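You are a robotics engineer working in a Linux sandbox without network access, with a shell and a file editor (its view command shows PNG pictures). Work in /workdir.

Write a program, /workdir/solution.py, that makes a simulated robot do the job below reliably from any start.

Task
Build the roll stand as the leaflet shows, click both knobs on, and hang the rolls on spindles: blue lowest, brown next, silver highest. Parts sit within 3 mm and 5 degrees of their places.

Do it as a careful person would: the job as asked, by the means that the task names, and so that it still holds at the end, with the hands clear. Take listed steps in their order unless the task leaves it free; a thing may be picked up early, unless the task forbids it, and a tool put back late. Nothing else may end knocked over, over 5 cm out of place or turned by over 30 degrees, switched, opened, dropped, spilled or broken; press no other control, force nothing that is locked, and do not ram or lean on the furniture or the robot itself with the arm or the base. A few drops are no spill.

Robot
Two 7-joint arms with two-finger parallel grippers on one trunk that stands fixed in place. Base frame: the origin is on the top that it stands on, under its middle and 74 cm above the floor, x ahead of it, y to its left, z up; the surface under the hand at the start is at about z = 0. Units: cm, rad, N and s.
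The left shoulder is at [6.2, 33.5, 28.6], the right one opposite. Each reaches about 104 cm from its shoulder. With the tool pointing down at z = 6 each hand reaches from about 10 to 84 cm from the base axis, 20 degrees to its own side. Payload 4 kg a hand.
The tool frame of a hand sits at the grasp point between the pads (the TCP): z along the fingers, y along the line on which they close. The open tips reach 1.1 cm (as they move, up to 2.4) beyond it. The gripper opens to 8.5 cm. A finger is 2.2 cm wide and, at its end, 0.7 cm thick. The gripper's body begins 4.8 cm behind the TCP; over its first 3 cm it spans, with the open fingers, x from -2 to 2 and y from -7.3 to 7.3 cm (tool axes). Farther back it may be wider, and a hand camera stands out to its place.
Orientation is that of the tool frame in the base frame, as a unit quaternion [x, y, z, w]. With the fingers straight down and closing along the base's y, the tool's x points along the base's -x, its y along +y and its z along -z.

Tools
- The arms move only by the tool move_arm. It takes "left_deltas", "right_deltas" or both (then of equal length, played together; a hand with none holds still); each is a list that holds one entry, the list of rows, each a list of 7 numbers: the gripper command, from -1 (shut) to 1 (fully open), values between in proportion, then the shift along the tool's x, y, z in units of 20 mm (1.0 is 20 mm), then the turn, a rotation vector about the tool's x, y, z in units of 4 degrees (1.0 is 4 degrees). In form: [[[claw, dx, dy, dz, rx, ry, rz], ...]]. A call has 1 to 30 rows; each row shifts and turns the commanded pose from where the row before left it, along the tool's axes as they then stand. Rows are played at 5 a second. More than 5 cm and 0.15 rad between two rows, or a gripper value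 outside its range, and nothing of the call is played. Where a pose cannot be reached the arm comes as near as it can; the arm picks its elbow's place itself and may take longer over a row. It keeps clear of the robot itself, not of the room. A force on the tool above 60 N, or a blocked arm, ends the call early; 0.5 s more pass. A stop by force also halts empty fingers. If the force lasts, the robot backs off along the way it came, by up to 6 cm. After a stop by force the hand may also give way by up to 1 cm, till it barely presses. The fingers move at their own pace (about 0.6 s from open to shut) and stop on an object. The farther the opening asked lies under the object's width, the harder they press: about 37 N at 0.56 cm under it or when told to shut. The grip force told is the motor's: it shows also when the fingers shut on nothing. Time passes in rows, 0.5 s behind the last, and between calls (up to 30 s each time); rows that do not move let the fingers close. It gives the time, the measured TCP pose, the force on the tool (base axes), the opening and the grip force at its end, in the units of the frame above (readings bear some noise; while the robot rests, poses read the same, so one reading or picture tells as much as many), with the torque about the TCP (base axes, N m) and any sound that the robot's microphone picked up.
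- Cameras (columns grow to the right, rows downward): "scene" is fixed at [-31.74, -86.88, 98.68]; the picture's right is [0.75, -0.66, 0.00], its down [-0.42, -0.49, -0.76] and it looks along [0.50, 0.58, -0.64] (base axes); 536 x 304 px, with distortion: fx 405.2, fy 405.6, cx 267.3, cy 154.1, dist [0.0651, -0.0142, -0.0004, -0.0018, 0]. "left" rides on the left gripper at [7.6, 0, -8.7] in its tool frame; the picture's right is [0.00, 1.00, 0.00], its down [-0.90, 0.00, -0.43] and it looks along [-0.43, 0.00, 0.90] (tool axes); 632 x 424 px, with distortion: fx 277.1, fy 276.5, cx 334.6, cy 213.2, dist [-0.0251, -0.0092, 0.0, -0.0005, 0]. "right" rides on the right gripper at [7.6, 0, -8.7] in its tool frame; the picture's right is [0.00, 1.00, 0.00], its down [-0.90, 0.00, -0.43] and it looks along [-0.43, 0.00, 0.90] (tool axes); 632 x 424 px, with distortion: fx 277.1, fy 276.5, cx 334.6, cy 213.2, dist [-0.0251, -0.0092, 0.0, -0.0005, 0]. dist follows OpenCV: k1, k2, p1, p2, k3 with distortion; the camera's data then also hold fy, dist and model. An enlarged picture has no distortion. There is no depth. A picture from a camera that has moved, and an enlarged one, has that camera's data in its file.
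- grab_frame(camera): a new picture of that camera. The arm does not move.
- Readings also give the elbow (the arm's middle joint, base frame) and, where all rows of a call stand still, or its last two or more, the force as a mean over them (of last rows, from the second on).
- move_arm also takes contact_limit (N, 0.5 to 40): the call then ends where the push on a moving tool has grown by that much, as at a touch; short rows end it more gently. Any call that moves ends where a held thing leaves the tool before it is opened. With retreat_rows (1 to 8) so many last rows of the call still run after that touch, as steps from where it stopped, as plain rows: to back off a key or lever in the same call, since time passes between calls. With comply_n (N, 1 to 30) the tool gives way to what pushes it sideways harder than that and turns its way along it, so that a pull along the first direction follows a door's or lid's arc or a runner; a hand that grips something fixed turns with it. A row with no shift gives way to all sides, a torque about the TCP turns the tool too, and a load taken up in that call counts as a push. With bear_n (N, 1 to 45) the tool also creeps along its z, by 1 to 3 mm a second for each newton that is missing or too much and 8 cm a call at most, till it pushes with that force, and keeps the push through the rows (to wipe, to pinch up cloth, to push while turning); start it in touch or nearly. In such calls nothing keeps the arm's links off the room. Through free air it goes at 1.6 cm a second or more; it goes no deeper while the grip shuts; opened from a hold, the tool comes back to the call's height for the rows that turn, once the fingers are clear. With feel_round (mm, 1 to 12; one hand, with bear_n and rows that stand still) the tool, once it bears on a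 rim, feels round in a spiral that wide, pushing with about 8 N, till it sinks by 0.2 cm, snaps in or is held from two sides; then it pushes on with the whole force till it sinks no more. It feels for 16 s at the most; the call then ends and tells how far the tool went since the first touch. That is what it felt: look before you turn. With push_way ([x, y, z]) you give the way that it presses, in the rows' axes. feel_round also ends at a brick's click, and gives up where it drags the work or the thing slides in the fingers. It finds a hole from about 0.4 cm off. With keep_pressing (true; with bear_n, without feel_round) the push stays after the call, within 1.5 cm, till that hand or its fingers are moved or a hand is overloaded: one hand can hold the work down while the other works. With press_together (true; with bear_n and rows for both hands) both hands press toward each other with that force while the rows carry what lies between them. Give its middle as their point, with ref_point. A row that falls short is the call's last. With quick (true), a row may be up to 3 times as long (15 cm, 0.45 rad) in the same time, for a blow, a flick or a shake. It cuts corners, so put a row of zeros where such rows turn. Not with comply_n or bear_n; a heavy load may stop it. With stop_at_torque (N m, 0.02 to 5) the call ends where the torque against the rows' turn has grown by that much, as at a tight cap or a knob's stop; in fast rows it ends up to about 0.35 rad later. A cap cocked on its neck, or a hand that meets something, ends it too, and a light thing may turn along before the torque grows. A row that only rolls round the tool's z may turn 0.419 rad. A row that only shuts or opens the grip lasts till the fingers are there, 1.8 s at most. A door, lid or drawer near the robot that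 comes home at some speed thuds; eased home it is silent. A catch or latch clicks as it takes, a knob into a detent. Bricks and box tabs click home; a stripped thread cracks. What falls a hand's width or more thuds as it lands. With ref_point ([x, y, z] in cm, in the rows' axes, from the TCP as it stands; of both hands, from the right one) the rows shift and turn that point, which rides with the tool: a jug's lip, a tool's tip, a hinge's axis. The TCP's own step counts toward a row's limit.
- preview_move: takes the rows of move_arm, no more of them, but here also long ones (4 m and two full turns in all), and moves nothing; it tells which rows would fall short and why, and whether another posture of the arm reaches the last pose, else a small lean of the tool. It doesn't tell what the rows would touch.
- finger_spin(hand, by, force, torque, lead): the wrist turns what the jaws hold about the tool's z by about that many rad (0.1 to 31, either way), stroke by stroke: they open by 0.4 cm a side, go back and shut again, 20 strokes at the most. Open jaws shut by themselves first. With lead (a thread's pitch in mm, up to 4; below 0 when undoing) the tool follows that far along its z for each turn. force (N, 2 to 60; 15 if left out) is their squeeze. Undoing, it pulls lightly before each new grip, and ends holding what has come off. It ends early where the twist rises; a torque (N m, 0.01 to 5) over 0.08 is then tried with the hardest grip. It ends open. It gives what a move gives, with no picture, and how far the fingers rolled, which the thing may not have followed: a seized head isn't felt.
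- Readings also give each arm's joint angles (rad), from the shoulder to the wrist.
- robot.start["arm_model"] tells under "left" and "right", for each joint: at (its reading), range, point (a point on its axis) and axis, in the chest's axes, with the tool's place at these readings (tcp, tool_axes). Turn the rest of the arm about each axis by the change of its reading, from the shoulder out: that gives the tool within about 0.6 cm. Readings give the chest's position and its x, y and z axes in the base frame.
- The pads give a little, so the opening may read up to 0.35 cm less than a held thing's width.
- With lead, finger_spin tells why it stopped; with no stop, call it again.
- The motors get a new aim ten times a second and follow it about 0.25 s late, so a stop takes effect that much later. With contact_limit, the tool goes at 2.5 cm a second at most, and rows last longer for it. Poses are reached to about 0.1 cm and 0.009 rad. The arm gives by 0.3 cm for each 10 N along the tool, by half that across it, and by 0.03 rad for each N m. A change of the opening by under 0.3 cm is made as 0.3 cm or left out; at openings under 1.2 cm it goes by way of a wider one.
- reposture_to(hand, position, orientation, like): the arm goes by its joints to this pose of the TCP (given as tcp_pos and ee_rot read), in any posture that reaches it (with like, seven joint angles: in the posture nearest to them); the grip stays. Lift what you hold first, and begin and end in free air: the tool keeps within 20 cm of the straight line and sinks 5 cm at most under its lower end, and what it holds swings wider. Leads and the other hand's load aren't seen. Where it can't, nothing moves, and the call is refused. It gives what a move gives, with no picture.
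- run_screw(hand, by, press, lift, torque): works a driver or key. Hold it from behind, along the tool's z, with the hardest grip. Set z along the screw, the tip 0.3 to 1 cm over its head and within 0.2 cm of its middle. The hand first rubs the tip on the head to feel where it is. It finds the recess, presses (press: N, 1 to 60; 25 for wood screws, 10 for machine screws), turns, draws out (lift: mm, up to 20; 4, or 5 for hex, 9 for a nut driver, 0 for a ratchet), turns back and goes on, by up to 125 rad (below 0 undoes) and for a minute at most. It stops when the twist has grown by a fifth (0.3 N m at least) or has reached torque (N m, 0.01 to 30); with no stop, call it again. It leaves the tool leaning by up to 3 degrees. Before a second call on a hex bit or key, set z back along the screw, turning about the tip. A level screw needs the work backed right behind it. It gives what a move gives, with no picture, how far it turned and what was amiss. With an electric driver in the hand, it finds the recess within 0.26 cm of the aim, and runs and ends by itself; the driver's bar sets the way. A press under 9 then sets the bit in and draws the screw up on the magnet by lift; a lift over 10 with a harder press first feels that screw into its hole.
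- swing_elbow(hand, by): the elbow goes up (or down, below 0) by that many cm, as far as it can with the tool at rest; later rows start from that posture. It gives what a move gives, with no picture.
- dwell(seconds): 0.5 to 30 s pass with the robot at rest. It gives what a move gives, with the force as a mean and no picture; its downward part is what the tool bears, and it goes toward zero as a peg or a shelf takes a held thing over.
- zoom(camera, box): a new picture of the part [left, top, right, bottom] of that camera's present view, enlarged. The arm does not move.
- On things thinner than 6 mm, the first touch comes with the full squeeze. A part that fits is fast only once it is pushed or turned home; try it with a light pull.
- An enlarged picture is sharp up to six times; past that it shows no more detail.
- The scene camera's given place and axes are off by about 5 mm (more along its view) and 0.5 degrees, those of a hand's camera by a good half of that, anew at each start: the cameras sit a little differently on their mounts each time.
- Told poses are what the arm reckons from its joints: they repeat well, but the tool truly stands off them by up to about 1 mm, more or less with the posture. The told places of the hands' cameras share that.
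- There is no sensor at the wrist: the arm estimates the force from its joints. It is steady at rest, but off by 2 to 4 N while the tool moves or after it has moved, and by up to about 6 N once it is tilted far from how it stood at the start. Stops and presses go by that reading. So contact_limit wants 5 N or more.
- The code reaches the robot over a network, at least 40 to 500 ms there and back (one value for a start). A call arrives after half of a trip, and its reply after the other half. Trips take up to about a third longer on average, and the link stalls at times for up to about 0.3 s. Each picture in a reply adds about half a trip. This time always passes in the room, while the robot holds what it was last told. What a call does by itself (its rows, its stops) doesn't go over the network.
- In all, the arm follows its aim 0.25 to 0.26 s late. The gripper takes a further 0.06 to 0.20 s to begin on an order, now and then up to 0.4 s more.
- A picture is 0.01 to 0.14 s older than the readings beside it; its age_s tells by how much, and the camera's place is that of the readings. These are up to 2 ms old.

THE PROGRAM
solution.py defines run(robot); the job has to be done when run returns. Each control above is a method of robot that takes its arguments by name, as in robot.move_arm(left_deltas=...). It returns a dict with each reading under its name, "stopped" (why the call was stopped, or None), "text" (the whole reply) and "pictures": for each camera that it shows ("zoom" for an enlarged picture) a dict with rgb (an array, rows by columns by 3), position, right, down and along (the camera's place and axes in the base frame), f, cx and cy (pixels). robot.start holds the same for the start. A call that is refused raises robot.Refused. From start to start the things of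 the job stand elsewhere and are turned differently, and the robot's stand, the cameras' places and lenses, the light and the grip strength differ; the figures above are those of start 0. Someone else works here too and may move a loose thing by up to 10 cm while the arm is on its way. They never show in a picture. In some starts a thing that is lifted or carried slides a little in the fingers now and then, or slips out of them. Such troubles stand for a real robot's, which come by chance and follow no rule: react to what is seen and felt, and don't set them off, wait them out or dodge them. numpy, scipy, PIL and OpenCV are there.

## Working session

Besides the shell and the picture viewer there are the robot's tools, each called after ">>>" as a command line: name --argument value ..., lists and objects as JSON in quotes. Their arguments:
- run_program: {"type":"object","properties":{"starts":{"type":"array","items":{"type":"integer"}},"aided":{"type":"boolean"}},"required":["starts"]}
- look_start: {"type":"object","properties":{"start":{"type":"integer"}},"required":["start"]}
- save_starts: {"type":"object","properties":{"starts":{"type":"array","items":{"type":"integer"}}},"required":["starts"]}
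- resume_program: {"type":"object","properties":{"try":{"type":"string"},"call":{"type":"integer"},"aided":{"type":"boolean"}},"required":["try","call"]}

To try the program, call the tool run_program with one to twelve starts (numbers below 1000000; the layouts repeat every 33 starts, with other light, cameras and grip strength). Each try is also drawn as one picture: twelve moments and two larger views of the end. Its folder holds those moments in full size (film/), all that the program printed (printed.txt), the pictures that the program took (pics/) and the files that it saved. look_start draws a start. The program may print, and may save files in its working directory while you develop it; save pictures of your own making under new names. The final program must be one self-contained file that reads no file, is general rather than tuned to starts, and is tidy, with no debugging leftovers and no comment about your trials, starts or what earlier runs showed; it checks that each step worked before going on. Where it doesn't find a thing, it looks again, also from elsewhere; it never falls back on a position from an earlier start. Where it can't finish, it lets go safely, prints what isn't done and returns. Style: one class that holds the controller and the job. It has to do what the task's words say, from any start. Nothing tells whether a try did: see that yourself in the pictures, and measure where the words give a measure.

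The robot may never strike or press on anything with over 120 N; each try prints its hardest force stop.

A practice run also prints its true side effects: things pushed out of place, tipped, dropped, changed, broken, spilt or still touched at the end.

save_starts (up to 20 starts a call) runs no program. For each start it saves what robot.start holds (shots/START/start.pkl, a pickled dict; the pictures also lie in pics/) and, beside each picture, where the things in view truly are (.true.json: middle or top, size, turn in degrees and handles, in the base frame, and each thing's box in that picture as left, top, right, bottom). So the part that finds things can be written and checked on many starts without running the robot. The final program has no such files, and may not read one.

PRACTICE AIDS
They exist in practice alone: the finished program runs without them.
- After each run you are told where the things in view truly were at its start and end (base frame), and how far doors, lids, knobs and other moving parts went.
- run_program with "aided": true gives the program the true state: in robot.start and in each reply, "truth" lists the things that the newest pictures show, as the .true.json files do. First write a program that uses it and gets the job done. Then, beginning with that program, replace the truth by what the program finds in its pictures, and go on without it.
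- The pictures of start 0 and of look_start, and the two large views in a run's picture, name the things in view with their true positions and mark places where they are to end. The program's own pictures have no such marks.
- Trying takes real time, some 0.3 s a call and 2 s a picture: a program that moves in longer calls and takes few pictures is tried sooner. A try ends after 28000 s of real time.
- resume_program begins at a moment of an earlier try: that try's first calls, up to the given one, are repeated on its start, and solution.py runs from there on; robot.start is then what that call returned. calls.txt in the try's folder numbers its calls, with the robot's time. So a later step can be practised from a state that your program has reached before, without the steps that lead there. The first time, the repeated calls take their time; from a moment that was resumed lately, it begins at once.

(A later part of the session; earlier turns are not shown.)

```bash
cd /workdir; cat dev/p5_handle.py
```

```text
    # ------------------------------------------------------------ choosing holds

    @staticmethod
    def approach(tool):
        """The stops for taking something with the tool at this pose."""
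        return [tool @ shift(z=-7), tool, shift(z=7) @ tool]

    def delivery(self, kind, tool):
        """The stops for putting a part on the stand with the tool at this pose."""
        axes = self.parts["base"].pose[:3, :3]
        return [shift(*axes @ offset) @ tool for offset in ENTRIES[kind]] + [tool, tool @ shift(z=-7)]

    def choices(self, hand, part, poses, hold, stops_for, joints, limit=30.0):
        """Ever easier ones of the part's poses for this hold: their cost, the pose and the posture."""
        obstacles, least = self.obstacles(hand, [part], alone=True), -0.2 if part.kind in SEATS else 0.02
        tools = [pose @ hold.pose for pose in poses]
        now = self.forward(hand, joints)[0]
        costs = [angle(tool[:3, 2], -Z) / 30 + norm(gap(now, tool)[3:]) / 400 + 0.6 * (pose[2, 3] - poses[0][2, 3])
                 + sum(2.0 for failed in self.shunned if norm(gap(failed, tool) / [1, 1, 1, 10, 10, 10]) < 2) for pose, tool in zip(poses, tools)]
        for k in np.argsort(costs):
            if costs[k] >= limit:
                break
            stops = stops_for(tools[k])
            room = self.hand_room([tools[k]] + line([tools[k], tools[k] @ shift(z=-7)], 1.0), hold.opening, obstacles, enough=least)
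            if room >= least:
                room = min(room, self.hand_room(line(stops, 1.2), hold.width, obstacles, enough=least))
            cost = costs[k] + 4 * max(0.45 - room, 0)
            if room >= least and cost < limit and (posture := self.posture_for(hand, stops, obstacles)) is not None:
                cost += 0.1 * np.abs(posture - joints).max() + max(abs(posture[6]) - 2.6, 0) + 4 * max(1.1 - posture[3], 0)
                yield cost, poses[k], posture
                limit = min(limit, cost)

    def deliveries(self, hand, part, goals, hold, joints, limit=30.0):
        """The choices for letting go of the part at one of the goals."""
        return self.choices(hand, part, goals, new_hold(0, hold.pose, hold.width, RELEASE), partial(self.delivery, part.kind), joints, limit)

    def plan(self, part, goals, hands=HANDS, ways=holds):
        """The best hand and hold for taking the part, and if there are goals for bringing it to one of them; or None."""
        best, least = None, 30.0
        for hand in sorted(hands, key=lambda side: norm(self.arms[side].points[0, :3] - part.pose[:3, 3])):
            for hold in ways(part.kind):
                if hold.cost >= least:
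                    break
                taking, pose, posture = easiest(self.choices(hand, part, twins(part.kind, part.pose), hold, self.approach,
                                                             self.joints[hand], least - hold.cost))
                setting, goal = 0.0, None
                if goals and pose is not None:
                    setting, goal, _ = easiest(self.deliveries(hand, part, goals, hold, posture, least - hold.cost - taking))
                if hold.cost + taking + setting < least:
                    least = hold.cost + taking + setting
                    best = Record(cost=least, part=part, hand=hand, hold=hold, pose=pose, goal=goal)
            least -= 0.5
        return best

    # ------------------------------------------------------------ taking and letting go

    def clasp(self, hand, part, width):
        """Closes the fingers on the part, on a roll by stages and only so far that it holds; tells whether it does."""
        if part.kind not in SEATS:
            self.fingers(hand, 0)
            return abs(self.width[hand] + 0.05 - width) < 0.25
        for under in (0.33, 0.43, 0.53, 0.63):
            self.fingers(hand, width + 0.3)
            self.fingers(hand, width - under)
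            print(f"  ({under:.2f} {self.width[hand]} {self.reply[hand + '_grasp_force']})", end="")  # DEV
            if self.reply[hand + "_grasp_force"] > GENTLE:
                return self.width[hand] < width + 0.25
        return False

    def seize(self, plan):
        """Goes to a part that lies somewhere, and takes hold of it."""
        hand, part = plan.hand, plan.part
        part.pose = plan.pose
        print(part.kind, hand, round(plan.cost, 2), self.reply["t"])  # DEV
        self.fingers(hand, plan.hold.opening)
        self.go(hand, self.approach(part.pose @ plan.hold.pose), [part])
        self.close_in(hand, part, plan.hold)
        part.home = part.pose

    def close_in(self, hand, part, hold):
        """Looks at the part from close by, and closes the fingers on it; a spindle that lies in it comes along."""
        view, giver = self.look(hand), self.holder(part)
        body = self.body([part], (0.3, 0.3, 0.15, 0.5, 0.5, 1.0))
        self.snap(body, [view])
        self.fit([body], [view])
        if part.kind == "knob" and abs(rise := min(KNOB_LEVELS - part.pose[2, 3], key=abs)) < 0.5:
            eye = view.pose[:3, 3] - part.pose[:3, 3]
            part.pose = shift(*eye * rise / eye[2]) @ part.pose
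        score = self.match(part, [view])[0]
        untouched = part.hold is None and not (giver or part.strayed or part.kind == "knob")
        print(" pick", part.name, hand, body.went, round(score, 2))  # DEV
        part.lost, part.place = not giver, None
        if score < 0.6 * SURE[part.kind] or untouched and score < 0.97 * self.match_further(part, view):
            raise Trouble(f"the {part.name} is not where it was")
        back, grasp, _ = self.approach(part.pose @ hold.pose)
        with self.trying(grasp):
            self.move(hand, back, grasp @ shift(z=-5))
            if self.play(hand, line([self.tool[hand], grasp], 0.5), contact_limit=10):
                raise Trouble(f"the {hand} hand met something on its way to the {part.name}")
            if not self.clasp(hand, part, hold.width):
                raise Trouble(f"the {hand} hand has no proper hold on the {part.name} ({self.width[hand]})")
        off = gap(np.eye(4), inverse(self.tool[hand]) @ grasp) * [1, 0, 1, 0, 1, 0]
        part.hold, part.lost, self.holds[hand] = hold, False, [part] + self.inside(part)
        for each in self.holds[hand]:
            each.grip = each.taken = motion(off) @ inverse(part.pose @ hold.pose) @ each.pose
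        if giver:
            del self.holds[giver][-len(self.holds[hand]):]

    def match_further(self, part, view):
        """The best match of the part elsewhere along its own length, where its sides would look the same."""
        last = part.pose
        score = self.best_guess(part, [view], [(last @ shift(side * x), SHIFTED) for x in np.arange(2, 10, 1.5) for side in (1, -1)])
        part.pose = last
        return score

    def inside(self, roll):
        """The spindle that lies in this roll, in a list that is empty if there is none."""
        places = [(part, inverse(roll.pose) @ part.pose) for part in self.spare("spindle") if not part.lost]
        return [part for part, at in places if roll.kind in SEATS and norm(at[1:3, 3]) < CORE and abs(at[0, 3]) < 18 and abs(at[0, 0]) > 0.98]

    def way_out(self, hand):
        """The shift that takes the hand with its load out of the work: straight up, unless there is much more room aslant."""
        obstacles, load = self.obstacles(hand), self.load_points(hand)

        def merit(way):
            rooms = [self.hand_room([shift(*far * way) @ self.tool[hand]], self.width[hand], obstacles, load) for far in (1.5, 3, 4.3, 5.6, 7)]
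            return min(*rooms, 0.2) + 0.12 * min(rooms[-1], 3.5) + 0.25 * way[2] ** 8

        return 7 * max([Z] + [unit(Z + lean * turn(Z, yaw)[:3, 0]) for lean in (0.3, 1.0, 2.5) for yaw in range(0, 360, 30)], key=merit)

    def pick(self, plan):
        self.seize(plan)
        way = self.way_out(plan.hand) if plan.part.strayed else 7 * Z
        for share, step in ((0.3, 0.7), (0.7, 2.0)):
            self.move(plan.hand, shift(*share * way) @ self.tool[plan.hand], step=step)
        views = self.sight(plan.hand)
        if self.inside(plan.part):
            self.show(plan.hand)
        if plan.part.kind == "knob" and self.wrong_way_round(plan.part, views):
            self.set_down(plan.hand)
            plan.part.pose = plan.part.pose @ turn(Z, 180)
            raise Trouble(f"the {plan.part.name} was the other way round")

    def load_body(self, hand, views):
        """What the hand holds, as a body that lies on its edges.

        Where it does not show it is sought further off, and so are a spindle that has sunk and any panel, whose steps look much alike.
        """
        parts, pads, found = self.holds[hand], self.tool[hand] @ shift(z=1.2), []
        thorough = parts[0].kind == "panel" or len(views) > sum(map(bool, self.holds.values()))
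        for slide in SLIDES:
            for part in parts:
                part.pose = pads @ slide @ shift(z=-1.2) @ part.taken
            body = self.body(parts, IN_HAND, pads)
            self.snap(body, views)
            self.fit([body], views)
            body.slid = bool(found or norm(body.went / body.spread) > 3)
            found.append((self.match(parts[0], views)[0] * (1.0 if not found else 0.92 if thorough else 0.75), body))
            thorough = thorough or parts[0].kind == "spindle" and abs(found[0][1].went[4]) > 4
            if found[0][0] > 0.6 * SURE[parts[0].kind] and not thorough:
                break
        body = max(found, key=lambda item: item[0])[1]
        self.nudge(body, np.zeros(6))
        return body

    def sight(self, *hands, bodies=()):
        """Measures how the loads sit in these hands, and in the same pictures where the other bodies are."""
        views = [self.look(hand) for hand in hands]
        loads = {hand: self.load_body(hand, views) for hand in hands if self.holds[hand]}
        for body in bodies:
            self.snap(body, views)
        self.fit([*loads.values(), *bodies], views)
        for hand, load in loads.items():
            for part in load.parts:
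                part.grip = inverse(self.tool[hand]) @ part.pose
                if load.slid or len(hands) > 1:
                    part.taken = part.grip
        print("  hand", *[f"{b.went[[0, 1, 2, 4, 5]]} {self.match(b.parts[0], views)[0]:.2f}" + " SLID" * getattr(b, "slid", 0) * 1 for b in [*loads.values(), *bodies]])  # DEV
        return views

    def show(self, hand):
        """Holds the load up with its flank to the other hand's camera, which sees best how far it has slid, and what lies in a roll."""
        side, part = 1 if hand == "left" else -1, self.holds[hand][0]
        if self.visit(hand, [shift(34, side * y, 30) @ turn(Z, yaw) @ self.hanging(hand) for y in (16, 24) for yaw in (0, 180)]):
            spot = self.tool[hand][:3, 3] - 3 * Z
            for yaws in ((0, 25, -25), (45, -45)):
                if self.visit(OTHER[hand], [viewpoint(spot, 36, 90 * side + yaw, lean) for lean in (60, 45) for yaw in yaws], alone=False):
                    views = self.sight(hand, OTHER[hand])
                    if part.kind not in SEATS or self.look_inside(hand, views):
                        return

    def look_inside(self, hand, views):
        """Looks for a spindle that was in the hand's roll, or that is missing, in that roll; tells whether it is accounted for."""
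        roll, *spindles = self.holds[hand]
        for spindle in spindles or [part for part in self.spare("spindle") if part.lost][:1]:
            last, spindle.lost = spindle.pose, True
            score = self.best_guess(spindle, views, in_roll(roll))
            print("  inside", round(score, 2), moved(inverse(roll.pose), spindle.pose[:3, 3]))  # DEV
            if score < 0.6 * SURE["spindle"]:
                self.holds[hand], spindle.pose, spindle.grip = [roll], last, None
                return False
            self.fit([self.body([spindle], IN_ROLL)], views)
            spindle.grip = spindle.taken = inverse(self.tool[hand]) @ spindle.pose
            self.holds[hand], spindle.lost = [roll, spindle], False
        return True

    def release(self, hand):
        self.back_off(hand, self.unload(hand)[0].hold.width)

    def back_off(self, hand, width):
        """Opens the fingers from this width, and draws the hand back."""
        self.fingers(hand, width + RELEASE)
        away = self.tool[hand] @ shift(z=-7)
        self.play(hand, line([self.tool[hand], away @ shift(z=4.5)], 1.0))
        self.move(hand, away)

    def holder(self, part):
        return next((hand for hand in HANDS if any(part is held for held in self.holds[hand])), None)

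    def lower(self, hand, target, force, beyond=0.4):
        """Goes down until the load meets something; gives how far above the target that is."""
        self.play(hand, line([self.tool[hand], shift(z=-beyond) @ target], 0.25), contact_limit=force)
        return self.tool[hand][2, 3] - target[2, 3]

    def free_places(self, hand, obstacles):
        """Tool poses for setting the load down where there is room: a knob on the base, the way it stood, and all else on the bench."""
        part, load = self.holds[hand][0], self.load_points(hand)
        if part.kind == "knob":
            spots, tool = moved(self.parts["base"].pose, np.array(KNOB_SPOTS)), shift(*-part.home[:3, 3]) @ part.home @ inverse(part.grip)
        else:
            tool = self.hanging(hand)
            spots = [(x, y, -moved(tool, load)[:, 2].min()) for y in (0, 12, -12, 24, -24, 36, -36) for x in (16, 50, 24)]
        tools = (shift(*spot) @ turn(Z, yaw) @ tool for spot in spots for yaw in (-90, 90, 180, 0, 45, -45, 135, -135))
        return (tool for tool in tools if self.hand_room([shift(z=2) @ tool], self.width[hand], obstacles, load) > 1.5)

    def set_down(self, hand):
        """Puts the hand's load back where it was taken from, or in a free place if that will not do or it had strayed there."""
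        part, obstacles = self.holds[hand][0], self.obstacles(hand, alone=True)
        home = [part.home @ inverse(part.grip)]
        for tool in itertools.chain([] if part.strayed else home, self.free_places(hand, obstacles), home):
            stops = self.approach(tool)[::-1]
            if self.hand_room(stops, self.width[hand], obstacles) > -0.4 and self.posture_for(hand, stops, obstacles) is not None:
                self.go(hand, stops)
                part.lost = self.lower(hand, tool, 8) > 0.6 or part.strayed
                return self.release(hand)
        raise Trouble(f"there is no place to set down the {part.name}")

    def drags(self, part, obstacles):
        """Stops by which shut finger tips on the part's top can draw it to where there is more room, the best first."""
        balls = np.pad(moved(part.pose, part.shape.points), ((0, 0), (0, 1)))
        tops, rises = moved(part.pose, part.shape.skin[:, 0]), part.shape.skin[:, 1] @ part.pose[2, :3]
        tops = np.random.default_rng(len(self.shunned)).choice(tops[rises > rises.max() - 0.1], 6)
        middle, found = moved(part.pose, part.shape.middle), []
        for way in [(4 + part.shape.radius / 3) * turn(Z, yaw)[:3, 0] for yaw in range(0, 360, 30)]:
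            rooms = [self.room(balls + np.r_[far * way + rise * Z, 0], obstacles) for far, rise in ((0.3, 0.4), (0.6, 0.4), (1, 0.4), (1, 1.5), (1, 5))]
            cost = norm(middle + way - self.parts["base"].pose[:3, 3]) / 15 - 4 * min(*rooms[:3], 0.2) - rooms[3] - rooms[4]
            for top, yaw, pitch, roll in itertools.product(tops, range(0, 360, 30), (0, 20, -20, 40, -40), (0, 20, -20, 40, -40)):
                found.append((cost + np.hypot(pitch, roll) / 40 + norm(np.cross(top - middle, unit(way))) / 8, top, yaw, pitch, roll, way))
        for _, top, yaw, pitch, roll, way in heapq.nsmallest(5000, found, key=lambda item: item[0]):
            tool = shift(*top) @ turn(Z, yaw) @ turn(X, roll) @ turn(Y, pitch) @ DOWN
            tool = tool @ shift(*np.sign(tool[2, :3].round(2)) * [1.1, 0.7, tip_depth(0)])
            stops = [tool @ shift(z=-7), tool, shift(*way) @ tool, shift(*way) @ tool @ shift(z=-7)]
            if self.hand_room(line(stops, 1.5), 0, obstacles, enough=0.1) > 0.1:
                yield stops

    def drag_clear(self, part):
        """Draws a part that no hand can take a little way out of its corner."""
        obstacles = self.obstacles(HANDS[0], [part], alone=True)
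        for stops, hand in ((stops, hand) for stops in self.drags(part, obstacles) for hand in HANDS if not self.holds[hand]):
            if self.posture_for(hand, stops, obstacles) is not None:
                print("  drag", hand, stops[1][:3, 3], stops[2][:3, 3], round(angle(stops[1][:3, 2], -Z)))  # DEV
                self.fingers(hand, 0)
                self.go(hand, stops, [part])
                for each in [part] + self.inside(part):
                    each.lost = True
                self.move(hand, stops[1] @ shift(z=-1.5))
                self.lower(hand, stops[1], 5, 0.8)
                way = line([self.tool[hand], stops[2] @ inverse(stops[1]) @ self.tool[hand]], 0.5)
                self.play(hand, way, bear_n=6, push_way=(-self.tool[hand][2, :3]).tolist())
                return self.move(hand, self.tool[hand] @ shift(z=-7))

    def withdraw(self, hand):
        """Takes a hand that is close to something out of the work, and opens it if it is empty."""
        if self.hand_room([self.tool[hand]], self.width[hand], self.obstacles(hand), self.load_points(hand)) < 3 or self.tool[hand][2, 3] < 12:
            if not self.holds[hand]:
                self.fingers(hand, self.width[hand] + RELEASE)
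            away = shift(z=7) @ self.tool[hand] if self.holds[hand] else self.tool[hand] @ shift(z=-7)
            self.play(hand, line([self.tool[hand], away], 0.5), contact_limit=25)
        if not self.holds[hand] and self.hand_room([self.tool[hand]], OPEN, self.obstacles(hand)) > 1:
            self.fingers(hand, OPEN)

    # ------------------------------------------------------------ both hands together

    def hands_clear(self, part, way):
        """Whether the other hand can go this way, given in the held part's axes, past the hand that holds it."""
        hand, back = self.holder(part), inverse(part.grip)
        own = [carried(back @ shift(z=z), hand_balls(round(self.width[hand] + RELEASE, 1))) for z in (0, -7)]
        own += [np.pad(moved(back @ roll.grip, roll.shape.points), ((0, 0), (0, 1))) for roll in self.holds[hand][:-1] if roll is not part]
        return all(apart(np.vstack(own), carried(stop, hand_balls(round(way.opening, 1)))) > 0.4 for stop in line(way.stops, 3.5)[::-1])

    def meetings(self, part, ways):
        """Poses for the held part high between the arms, each with one of the ways, those first that suit both arms best."""
        side, found = 1 if self.holder(part) == "left" else -1, []
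        for way, spin, yaw in itertools.product(ways, range(0, 360, 15), range(10, 360, 20)):
            pose = turn(Z, yaw) @ turn(X, spin)
            tools = pose @ inverse(part.grip), pose @ way.stops[-2]
            wrists = [moved(tool, -18 * Z) for tool in tools]
            cost = way.cost + sum(angle(tool[:3, 2], -Z) ** 2 for tool in tools) / 900 + angle(wrists[0] - wrists[1], side * Y) / 30
            found += [(cost + more, (x, side * y, z), pose, way) for x, y, z, more in MEETING_SPOTS]
        return [(shift(*spot) @ pose, way) for _, spot, pose, way in heapq.nsmallest(400, found, key=lambda item: item[0])]

    def meet(self, part, ways, onward):
        """Takes the held part up between the arms, and the other hand to the start of one of these ways to it; gives that way.

        From the holding hand's pose and posture, onward gives the stops by which it goes on afterwards, or None if it cannot.
        """
        hand = self.holder(part)
        other, obstacles = OTHER[hand], {each: self.obstacles(each, alone=True) for each in HANDS}
        for pose, way in self.meetings(part, list(itertools.islice(filter(partial(self.hands_clear, part), ways), 6))):
            tool, stops = pose @ inverse(part.grip), [pose @ stop for stop in way.stops]
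            room = min(self.hand_room(poses, self.width[each], obstacles[each], self.load_points(each))
                       for each, poses in ((hand, [tool]), (other, stops)))
            joints = self.posture_for(other, stops, obstacles[other]) if room > 2 else None
            for posture in self.postures(hand, tool)[:3] if joints is not None else []:
                near = np.vstack([self.arm_balls(other, each) for each in self.follow(other, joints, line(stops, 3.0))[::-4]])
                if apart(near, self.arm_balls(hand, posture)) > 3 and (further := onward(tool, posture)) is not None:
                    print("  meet", pose[:3, 3], *[round(angle(each[:3, 2], -Z)) for each in (tool, stops[0])], round(heading(pose[:3, 0])))  # DEV
                    self.make_way(hand, [posture])
                    self.travel(hand, posture, further, alone=True)
                    self.travel(other, joints, stops[1:], alone=True)
                    return way
        raise Trouble(f"the hands cannot meet at the {part.name}")

    def takeovers(self, part, goals):
        """The ways in which the other hand can take hold of the held part, those first that are good for the goals."""
        taker, later = OTHER[self.holder(part)], []
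        for hold in makeshifts(part.kind):
            ways = []
            for twin in twins(part.kind, part.pose)[::3 if part.kind in SEATS or part.kind == "spindle" else 1]:
                grasp = inverse(part.pose) @ twin @ hold.pose
                stops = [grasp @ shift(z=-13), grasp @ shift(z=-7), grasp]
                if self.holds[OTHER[taker]][0] is not part:
                    stops.append(shift(np.sign(grasp[0, 3]) * 26) @ grasp)
                ways.append(Record(cost=hold.cost, stops=stops, opening=hold.opening, hold=hold, twin=inverse(part.pose) @ twin))
            ways = [way for way in ways if self.hands_clear(part, way)]
            if ways and self.suits(taker, part, goals, hold):
                yield from ways
            else:
                later += [Record(**{**vars(way), "cost": way.cost + 8}) for way in ways]
        yield from later

    def suits(self, hand, part, goals, hold):
        """Whether this is a proper hold, and one with which the hand can bring the part to one of the goals."""
        return hold.proper and (not goals or any(self.deliveries(hand, part, goals, hold, self.joints[hand])))

    def hand_over(self, part, goals):
        """The other hand takes over the held part in the air; a spindle it draws out of its roll."""
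        giver, width = self.holder(part), part.hold and part.hold.width
        taker, obstacles = OTHER[giver], self.obstacles(giver, alone=True)

        def onward(tool, posture):
            stops = [tool, tool @ shift(z=-7)]
            return stops if self.passable(giver, posture, stops, obstacles) else None

        way = self.meet(part, self.takeovers(part, goals), onward)
        self.fingers(taker, way.opening)
        part.grip, part.taken, part.pose = part.grip @ way.twin, part.taken @ way.twin, part.pose @ way.twin
        self.move(taker, part.pose @ way.hold.pose @ shift(z=-7))
        self.close_in(taker, part, way.hold)
        if self.holds[giver]:
            outward = part.pose[:3, 0] * np.sign(way.hold.pose[0, 3])
            if self.play(taker, line([self.tool[taker], shift(*26 * outward) @ self.tool[taker]], 1.0), contact_limit=10):
                self.release(taker)
                part.lost = True
                raise Trouble("the spindle does not come out of the roll")
        else:
            self.back_off(giver, width)
        self.sight(taker)
```

```bash
cd /workdir; cat dev/p6_job.py
```

```text
    # ------------------------------------------------------------ building the stand

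    def stand(self):
        """The base, flat on the bench, with all that is in its place, as one body."""
        base, built = self.parts["base"], [part for part in self.parts.values() if part.place is not None]
        base.pose = levelled(base.pose)
        for part in built:
            part.pose = base.pose @ part.place
        return self.body([base] + built, (0.25, 0.25, 0.15, 0.15, 0.15, 0.6))

    def spare(self, kind):
        """The parts of a kind that are not in their places yet."""
        return [part for part in self.parts.values() if part.kind == kind and part.place is None]

    def goals(self, kind, place):
        """The poses in which to let go of a part for this place; a roll may sink the last bit by itself."""
        lifts = (0.3, 1.0, 1.7, 2.2, 2.5) if kind in SEATS else (0.0,)
        return [pose for lift in lifts for pose in twins(kind, shift(z=lift) @ self.parts["base"].pose @ place)]

    def take(self, parts, goals, hands=HANDS):
        """One of the parts, held for the goals by one of these hands: the one in hand already, a strayed one, or the easiest."""
        parts = list(filter(self.holder, parts)) or [part for part in parts if part.strayed] or parts
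        part = parts[0]
        if not self.holder(part):
            plan = self.best_plan(parts, goals, hands)
            for hand in HANDS:
                if plan is None and self.holds[hand]:
                    self.set_down(hand)
                    raise Trouble(f"the {hand} hand is needed for the {part.kind}")
            if (plan := plan or self.best_plan(parts, [], HANDS, makeshifts)) is None:
                self.drag_clear(part)
                raise Trouble(f"no hand could take the {part.name} where it lay")
            self.pick(plan)
            part = plan.part
        for last_chance in (False, False, True):
            hand = self.holder(part)
            if part.kind == "knob" or hand in hands and self.suits(hand, part, goals, self.present_hold(part)):
                return part
            if not last_chance:
                self.hand_over(part, goals)
        raise Trouble(f"neither hand gets a good hold on the {part.name}")

    @staticmethod
    def present_hold(part):
        return Record(**{**vars(part.hold), "pose": inverse(part.grip)})

    def best_plan(self, parts, goals, hands=HANDS, ways=holds):
        plans = [self.plan(part, goals, [hand for hand in hands if not self.holds[hand]], ways) for part in parts]
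        return min(filter(None, plans), key=lambda plan: plan.cost, default=None)

    def face_stand(self):
        """The base is alike both ways round; chooses the way in which the arms can best do the rest."""
        base, parts, ways = self.parts["base"], self.parts, []
        for pose in (base.pose, base.pose @ turn(Z, 180)):
            self.parts = {name: Record(**vars(part)) for name, part in parts.items()}
            self.parts["base"].pose, costs = pose, []
            for kind, places in PLACES.items():
                for part, place in zip(self.spare(kind), places):
                    plan = self.plan(part, self.goals(kind, place))
                    costs.append(plan.cost if plan else 8.0 if kind in ("panel", "knob") else 20.0)
                    part.pose = pose @ place
            ways.append((costs, pose))
        print("facing", *[np.round(costs, 1) for costs, _ in ways])  # DEV
        self.parts, (costs, base.pose) = parts, min(ways, key=lambda way: sum(way[0]))
        if costs[0] > costs[1]:
            self.steps[:2] = self.steps[1::-1]

    def aim(self, hand, part, place, offset):
        """Brings the part to this offset from its place on the stand; gives the tool's pose for the place itself."""
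        base = self.parts["base"]
        for least in (0.17, 0.1, 0.1):
            last = base.pose
            views = self.sight(hand, bodies=[self.stand()])
            scores, seen = np.transpose([self.match(each, views) for each in self.stand().parts])
            print("  stand %.2f" % (scores @ seen / (seen.sum() + 1e-6)))  # DEV
            if scores @ seen < least * (seen.sum() - 8) and not self.stand_checked:
                base.pose = last
                raise Trouble("the stand is not where it was")
            above = base.pose @ shift(*offset) @ place @ inverse(part.grip)
            off = gap(self.tool[hand], above)
            self.home_in(hand, above)
            if norm(off[:3]) < 0.3 and norm(off[3:]) < 1.0:
                break
        return base.pose @ place @ inverse(part.grip)

    def press(self, hand, force, **options):
        """Bears straight down with this force for a moment."""
        self.play(hand, [self.tool[hand]] * 3, bear_n=force, push_way=(-self.tool[hand][2, :3]).tolist(), **options)

    def misfit(self, part, place):
        """How far, at most, any point of the part lies from where it belongs."""
        goal = self.parts["base"].pose @ place
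        points = part.shape.points if part.shape.solids[0].span else np.outer(part.shape.points[:, 0], X)
        return norm(moved(part.pose, points) - moved(goal, points)).max()

    def overview(self, hand):
        """A view of the whole stand, from its front if the arm can get there."""
        base = self.parts["base"].pose
        return self.glance(hand, moved(base, 8 * Z), 28, 25, heading(base[:3, 1]) + np.array([0, 30, -30, 60, -60, 90, -90]))

    def amiss(self, parts, places, views):
        """Those of the parts that the views do not show in their places."""
        bodies = [self.stand()]
        for part, place in zip(parts, places):
            part.pose = self.parts["base"].pose @ place
            bodies.append(self.body([part], HUNG if part.kind in SEATS else SEATED))
        for body in bodies:
            self.snap(body, views)
        self.fit(bodies, views)
        for part, place in zip(parts, places):  # DEV
            print("  confirm", part.name, round(self.match(part, views)[0], 2), round(self.misfit(part, place), 2), gap(place, inverse(self.parts["base"].pose) @ part.pose))  # DEV
        return [part for part, place in zip(parts, places)
                if self.match(part, views)[0] < 0.5 * SURE[part.kind] or self.misfit(part, place) > (0.9 if part.kind in SEATS else 0.6)]

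    def confirm(self, hand, parts, places, views):
        """Checks that the parts which were let go sit in their places, in doubt also from further off; gives their offsets."""
        if self.amiss(parts, places, views) and self.amiss(parts, places, self.overview(hand) or views):
            for part in parts:
                part.lost, part.place = True, None
            raise Trouble(f"the {parts[0].name} does not sit in its place")
        offsets = np.array([(inverse(self.parts["base"].pose) @ part.pose - place)[:3, 3] for part, place in zip(parts, places)])
        for part, place in zip(parts, places):
            part.place, part.strayed = place, False
        self.stand()
        return offsets

    def bring(self, part, goals):
        """Takes the held part to just above the easiest of these poses; gives that in the stand's axes, and the tool's pose for it."""
        hand = self.holder(part)
        goal = easiest(self.deliveries(hand, part, goals, self.present_hold(part), self.joints[hand]))[1]
        if goal is None:
            self.set_down(hand)
            raise Trouble(f"the {part.name} cannot be put in as it was held")
        stops = self.delivery(part.kind, goal @ inverse(part.grip))
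        self.go(hand, stops)
        return self.come_in(part, goal, stops)

    def come_in(self, part, goal, stops):
        """Goes on from the first of these stops to the last one before the goal; gives the same as bring."""
        hand, place = self.holder(part), inverse(self.parts["base"].pose) @ goal
        self.move(hand, *stops[1:-3], step=2.5)
        return place, self.aim(hand, part, place, ENTRIES[part.kind][-1])

    def supply(self, kind, goals):
        """The parts to choose from.  If none can go straight there, a knob is moved first, and a panel comes from the other slot."""
        parts = self.spare(kind)
        if kind == "knob":
            self.stand_up_knobs()
        if kind not in ("knob", "panel") or any(map(self.holder, parts)) or self.best_plan(parts, goals):
            return parts
        if kind == "knob":
            self.relay(parts[0], goals)
        elif not any(part.strayed for part in parts):
            return [self.parts["panel 1"], self.parts["panel 2"]]
        return parts

    def fit_on(self, kind, place):
        """Puts a part of the stand in its place."""
        part = self.take(self.supply(kind, self.goals(kind, place)), self.goals(kind, place))
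        hand = self.holder(part)
        place, target = self.bring(part, self.goals(kind, place))
        if kind == "knob":
            self.click_on(hand, part, target)
        elif kind == "tie":
            self.lay_on(hand, part, place, target)
        else:
            self.slot_in(hand, part, place, target)
        self.confirm(hand, [part], [place], [self.look(hand)])

    def slot_in(self, hand, part, place, target):
        """Lowers the part into its slot or notches, if need be feeling for them, and lets go."""
        self.lower(hand, target, 8)
        print("  lower", round(self.tool[hand][2, 3] - target[2, 3], 2), self.reply[hand + "_force"], bool(self.reply["stopped"]))  # DEV
        for options in ({}, {"feel_round": 3}, {"feel_round": 4}):
            if self.tool[hand][2, 3] > target[2, 3] + 0.5:
                self.press(hand, 12 if options else 6, **options)
                print("  feel", options, gap(target, self.tool[hand]))  # DEV
        self.sight(hand, bodies=[self.stand()])
        print("  misfit", round(self.misfit(part, place), 2))  # DEV
        if self.misfit(part, place) > 0.75:
            raise Trouble(f"the {part.name} does not go in")
        self.release(hand)

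    def lay_on(self, hand, tie, place, target):
        """Lowers the tie bar over both studs and lets go; for the far stud, which is out of sight, it is also tried a little askew."""
        for twist in (0, 0.5, -0.5):
            if twist:
                self.move(hand, shift(z=3) @ self.tool[hand], step=0.7)
                target = self.aim(hand, tie, place @ shift(SLOT_X) @ turn(Z, twist) @ shift(-SLOT_X), ENTRIES["tie"][-1])
            self.lower(hand, target, 8)
            print("  lower", round(self.tool[hand][2, 3] - target[2, 3], 2), self.reply[hand + "_force"], bool(self.reply["stopped"]))  # DEV
            self.sight(hand, bodies=[self.stand()])
            print("  misfit", round(self.misfit(tie, place), 2))  # DEV
            if self.misfit(tie, place) < 1.5:
                return self.release(hand)
        raise Trouble("the tie bar does not go over its studs")

    def detour(self, knob, goals, lying):
        """A plan for setting a knob down on the stand where it can be taken on to its stud: upright, or at first lying."""
        last, base = knob.pose, self.parts["base"].pose
        for spot in KNOB_SPOTS + [(0, STUD_Y, KNOB_LEVELS[3])] * (not lying and not self.spare("tie")):
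            plan = self.plan(knob, [base @ shift(*spot) @ turn(Z, yaw) @ stance for yaw in range(0, 360, 30)
                                    for stance in ([turn(X, 0), turn(X, 180)] if lying else [ON_END])])
            if plan:
                knob.pose = plan.goal
                leads_on = self.detour(knob, goals, False) if lying else self.plan(knob, goals)
                knob.pose = last
                if leads_on:
                    return plan
        return None

    def relay(self, knob, goals):
        """Brings a knob one step nearer to standing upright where a hand can take it to one of the goals."""
        plan = self.detour(knob, goals, False) or self.detour(knob, goals, True)
        if plan is None:
            self.drag_clear(knob)
            raise Trouble(f"no hand could take the {knob.name} where it lay")
        self.pick(plan)
        self.lower(plan.hand, self.bring(knob, twins("knob", plan.goal))[1], 8)
        self.release(plan.hand)
        self.examine(knob)

    def stand_up_knobs(self):
        """Turns the loose knobs upright."""
        goals = [goal for place in PLACES["knob"] for goal in self.goals("knob", place)]
        for knob in self.spare("knob"):
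            if self.holder(knob) and not upright(knob.home):
                self.set_down(self.holder(knob))
            for _ in range(4):
                if not self.holder(knob) and not upright(knob.pose):
                    self.relay(knob, goals)

    def feel_for_stud(self, hand, target):
        """Touches down where the stud is likeliest to be until the bore goes over it; a near miss sinks a little into the bevel."""
        odds, misfits, levels = -0.5 * norm(NEARBY / 0.16) ** 2, 0.0, []
        for _ in range(40):
            trial = shift(*NEARBY[np.argmax(odds - misfits)]) @ target
            self.home_in(hand, shift(z=1.6) @ trial)
            height = self.lower(hand, trial, 6, 0.0)
            print(f"  ({(self.tool[hand] - target)[:2, 3]} {height:.2f})", end="")  # DEV
            if height < 0.6:
                return shift(z=-height) @ self.tool[hand]
            away = norm(NEARBY - (self.tool[hand] - target)[:2, 3])
            odds += np.log(1 - 0.9 * np.exp(-(away / 0.1) ** 4))
            levels.append(height + 0.13 / (1 + (away / 0.19) ** 6))
            misfits = 0.5 * len(levels) * np.var(levels, 0) / 0.06 ** 2
        raise Trouble("the knob does not find its stud")

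    def click_on(self, hand, knob, target):
        """Pushes the knob down its stud until it snaps, if need be with the finger tips on its top."""
        self.heard = ""
        seated = self.feel_for_stud(hand, target)
        self.lower(hand, seated, 30, 1.2)
        print("  push", gap(seated, self.tool[hand])[2], self.reply[hand + "_force"], self.heard)  # DEV
        top = moved(seated @ knob.grip, KNOB_HEIGHT / 2 * X)
        self.release(hand)
        if "snap" not in self.heard:
            away = self.tool[hand]
            pressing = shift(*top - moved(away, tip_depth(0) * Z)) @ away
            self.fingers(hand, 0)
            self.move(hand, shift(z=2) @ pressing)
            self.lower(hand, pressing, 38, 1.3)
            print("  press", gap(pressing, self.tool[hand])[2], self.reply[hand + "_force"], self.heard)  # DEV
            self.play(hand, line([self.tool[hand], shift(z=2) @ pressing, away], 1.5))
            self.fingers(hand, knob.shape.width + RELEASE)
        if "snap" not in self.heard:
            knob.lost = True
            raise Trouble("the knob did not click")

    # ------------------------------------------------------------ hanging the rolls

    def carrying_way(self, roll, place, tool, joints):
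        """Where to let go of the held roll, and poses that lead there from this pose and posture with it kept level; or None."""
        hand, hold, goals = self.holder(roll), self.present_hold(roll), self.goals(roll.kind, place)
        load = moved(roll.grip, np.vstack([SHAPES[kind].points[::12] for kind in ("spindle", roll.kind)]))
        obstacles = self.obstacles(hand, alone=True)
        choices = [choice for side in (1, -1) for choice in
                   self.deliveries(hand, roll, [goal for goal in goals if side * goal[:3, 0] @ goals[0][:3, 0] > 0], hold, joints)]
        for _, goal, _ in sorted(choices, key=lambda choice: choice[0]):
            stops = self.delivery(roll.kind, goal @ hold.pose)
            for way in level_ways(tool @ roll.grip, stops[0] @ roll.grip):
                way = [pose @ hold.pose for pose in way]
                if self.hand_room(way, hold.opening, obstacles, load, 1.0) >= 1.0 and self.passable(hand, joints, way + stops[1:], obstacles):
                    return goal, way + stops[1:]
        return None

    def thread(self, roll, spindle, place):
        """Pushes the spindle through the roll until both ends stand out alike, and leaves it lying there."""
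        hand, other, ways = self.holder(spindle), self.holder(roll), []
        self.visit(hand, [shift(z=MEETING_HEIGHT + 2 - self.tool[hand][2, 3]) @ self.tool[hand]], alone=False)
        self.sight(hand)
        for spin, flip in itertools.product((0, 45, 80), (0, 180)):
            stops = [turn(Z, flip) @ turn(X, -spin) @ shift(*at) @ inverse(spindle.grip) for at in (ASIDE, ALONGSIDE, ASIDE, BEFORE, THROUGH)]
            ways.append(Record(cost=spin / 30, stops=stops + [stops[-1] @ shift(z=-7)], opening=spindle.hold.width + RELEASE))
        self.meet(roll, ways, lambda tool, posture: (self.carrying_way(roll, place, tool, posture) or (None, None))[1])
        self.sight(hand)
        if angle(spindle.pose[:3, 0], Z) > 105:
            raise Trouble("the spindle has sunk in the fingers, and would catch in the stand")

        def tool_at(*offset):
            axis = roll.pose[:3, 0] * np.sign(roll.pose[:3, 0] @ spindle.pose[:3, 0])
            return frame(axis, spindle.pose[:3, 1], roll.pose[:3, 3]) @ shift(*offset) @ inverse(spindle.grip)

        self.move(hand, tool_at(*ALONGSIDE))
        for _ in range(2):
            self.sight(other, hand)
        self.move(hand, tool_at(*ASIDE), tool_at(*BEFORE))
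        self.home_in(hand, tool_at(*BEFORE))
        before = self.match(roll, [self.look(other)])[0]
        if before < 0.6 * SURE[roll.kind]:
            raise Trouble(f"the {roll.name} roll has shifted in the fingers")
        stopped = self.play(hand, line([self.tool[hand], tool_at(*BEGUN)], 0.5), contact_limit=7)
        after = self.match(roll, [self.look(other)])[0]
        print("  begun", round(before, 2), round(after, 2), stopped)  # DEV
        if stopped or after < 0.8 * before or self.play(hand, line([self.tool[hand], tool_at(*THROUGH)], 1.0), contact_limit=8):
            self.move(hand, tool_at(*BEFORE), step=1.0)
            raise Trouble("the spindle does not go into the roll")
        self.sight(other, hand)
        print("  thread", gap(tool_at(*THROUGH) @ spindle.grip, spindle.pose), self.reply[hand + "_force"])  # DEV
        short = gap(spindle.pose, tool_at(*THROUGH) @ spindle.grip)[0]
        if abs(short) > 0.12:
            self.move(hand, spindle.pose @ shift(0.8 * short) @ inverse(spindle.grip))
        self.release(hand)
        self.holds[other].append(spindle)
        spindle.grip = spindle.taken = roll.taken = roll.grip
        spindle.pose = roll.pose

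    def effort(self, hand, roll, place):
        """How hard it is for this hand to take and hang the roll, and for the other to take a spindle."""
        plans = self.best_plan([roll], self.goals(roll.kind, place), [hand]), self.best_plan(self.spare("spindle"), [], [OTHER[hand]])
        return sum(plan.cost if plan else 50.0 for plan in plans)

    def roll_hand(self, roll, place):
        """The hand that is to hang the roll."""
        for hand in HANDS:
            if self.holds[hand]:
                return hand if self.holds[hand][0] is roll else OTHER[hand]
        return min(HANDS, key=lambda hand: self.effort(hand, roll, place))

    def hang(self, kind, place):
        """Puts a spindle through a roll, and lays it in its notches."""
        roll = self.parts[kind]
        hand = self.roll_hand(roll, place)
        if not self.inside(roll) and any(spindle.strayed for spindle in self.spare("spindle")):
            self.take(self.spare("spindle"), [], [OTHER[hand]])
        self.take([roll], self.goals(kind, place), [hand])
        if not any(abs((inverse(roll.pose) @ spindle.pose)[0, 3]) < 0.3 for spindle in self.inside(roll)):
            self.thread(roll, self.take(self.spare("spindle"), [], [OTHER[hand]]), place)
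        spindle, grip = self.holds[hand][1], roll.grip
        if found := self.carrying_way(roll, place, self.tool[hand], self.joints[hand]):
            self.make_way(hand, self.follow(hand, self.joints[hand], line(found[1], 3.0))[::-4])
        goal, target = self.come_in(roll, *found) if found else self.bring(roll, self.goals(kind, place))
        print("  hang", np.round(angle(target[:3, 2], -Z)), round(goal[2, 3] - place[2, 3], 1), bool(found), self.reply["t"])  # DEV
        if norm(gap(grip, roll.grip)[3:]) > 8:
            raise Trouble(f"the {kind} roll has swung round in the fingers, and its spindle may have slid")
        self.lower(hand, target, 7, 0.0)
        self.sight(hand, bodies=[self.stand()])
        print("  lower", round(self.tool[hand][2, 3] - target[2, 3], 2), self.reply[hand + "_force"], bool(self.reply["stopped"]), round(self.misfit(roll, goal), 2))  # DEV
        if self.misfit(roll, goal) > 0.9:
            raise Trouble(f"the {kind} roll's spindle does not go into its notches")
        self.release(hand)
        place = frame(goal[:3, 0], goal[:3, 1], place[:3, 3])
        self.centre(hand, [roll, spindle], [place, shift(z=SAG) @ place])

    def centre(self, hand, parts, places):
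        """Checks a roll and its spindle on the stand, and slides them along the notches while they are off the middle."""
        for last_look in (False, False, True):
            off = self.confirm(hand, parts, places, [self.look(hand)] + self.overview(hand))[:, 0]
            if last_look or abs(off).max() < 0.15 or abs(off.mean()) < 0.09 or not (plan := self.plan(parts[1], [])):
                return
            hand = plan.hand
            self.seize(plan)
            back = -1.15 * off.mean() * self.parts["base"].pose[:3, 0]
            self.play(hand, line([self.tool[hand], shift(*back) @ self.tool[hand]], 0.1), contact_limit=8)
            self.release(hand)

    def look_over(self):
        """Checks that the later steps have left each roll and its spindle where they hung."""
        spindles = [part for part in self.parts.values() if part.kind == "spindle"]
        for roll in map(self.parts.get, SEATS):
            hand = min(HANDS, key=lambda side: norm(self.tool[side][:3, 3] - roll.pose[:3, 3]))
            spindle = min(spindles, key=lambda part: norm(part.pose[:3, 3] - roll.pose[:3, 3]))
            if roll.place is not None:
                self.centre(hand, [roll, spindle], [roll.place, shift(z=SAG) @ roll.place])

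    # ------------------------------------------------------------ the job

    def remaining(self):
        """The steps that are not done yet, in the leaflet's order."""
        filled = [part.place[:3, 3] for part in self.parts.values() if part.place is not None]
        return [(kind, place) for kind, place in self.steps if not any(norm(at - place[:3, 3]) < 0.1 for at in filled)]

    def recover(self, afresh):
        """Takes the hands out of the work, and finds out where things are now; to start afresh it sets down what they hold."""
        for hand in HANDS:
            self.withdraw(hand)
        for hand in HANDS:
            if self.holds[hand] and not self.holds[OTHER[hand]]:
                self.show(hand)
        self.find_stand()
        self.find_lost()
        for hand in HANDS:
            if afresh and (load := self.holds[hand]):
                self.set_down(hand)
                for part in load:
                    part.lost = True
        self.find_lost()

    def find_lost(self):
        for part in sorted(self.parts.values(), key=lambda part: part.kind == "spindle"):
            if part.lost:
                self.find_again(part)

    def persist(self, step, *arguments, tries=12, recovery=True):
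        """Does one step, and after a trouble tries it again; tells whether it worked."""
        self.shunned, self.stand_checked = [], False
        for attempt in range(tries):
            try:
                if attempt and recovery:
                    self.recover(afresh=attempt % 3 == 0)
                step(*arguments)
                return True
            except (Trouble, self.robot.Refused) as trouble:
                print(f"Trouble: {trouble}.")
        return False

    def leave(self):
        """Sets down what the hands still hold, and takes them clear."""
        for hand in HANDS:
            try:
                self.withdraw(hand)
                if self.holds[hand]:
                    self.set_down(hand)
            except (Trouble, self.robot.Refused) as trouble:
                print(f"Trouble: {trouble}.")

    def work(self):
        try:
            if not self.persist(self.survey, tries=2, recovery=False):
                raise Trouble("not all parts could be found")
            self.persist(self.stand_up_knobs)
            self.face_stand()
            for _ in range(len(self.steps) + 4):
                for kind, place in self.remaining()[:1]:
                    if not self.persist(self.hang if kind in SEATS else self.fit_on, kind, place):
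                        raise Trouble(f"the {kind} could not be put in its place")
                    if not self.remaining():
                        self.persist(self.look_over, tries=4)
            if self.remaining():
                raise Trouble("parts have to be taken out again as fast as they are put in")
            print("The stand is built and the three rolls hang on it.")
        except Trouble as trouble:
            print(f"Giving up: {trouble}. Not in place: {', '.join(kind for kind, _ in self.remaining())}.")
        self.leave()
```

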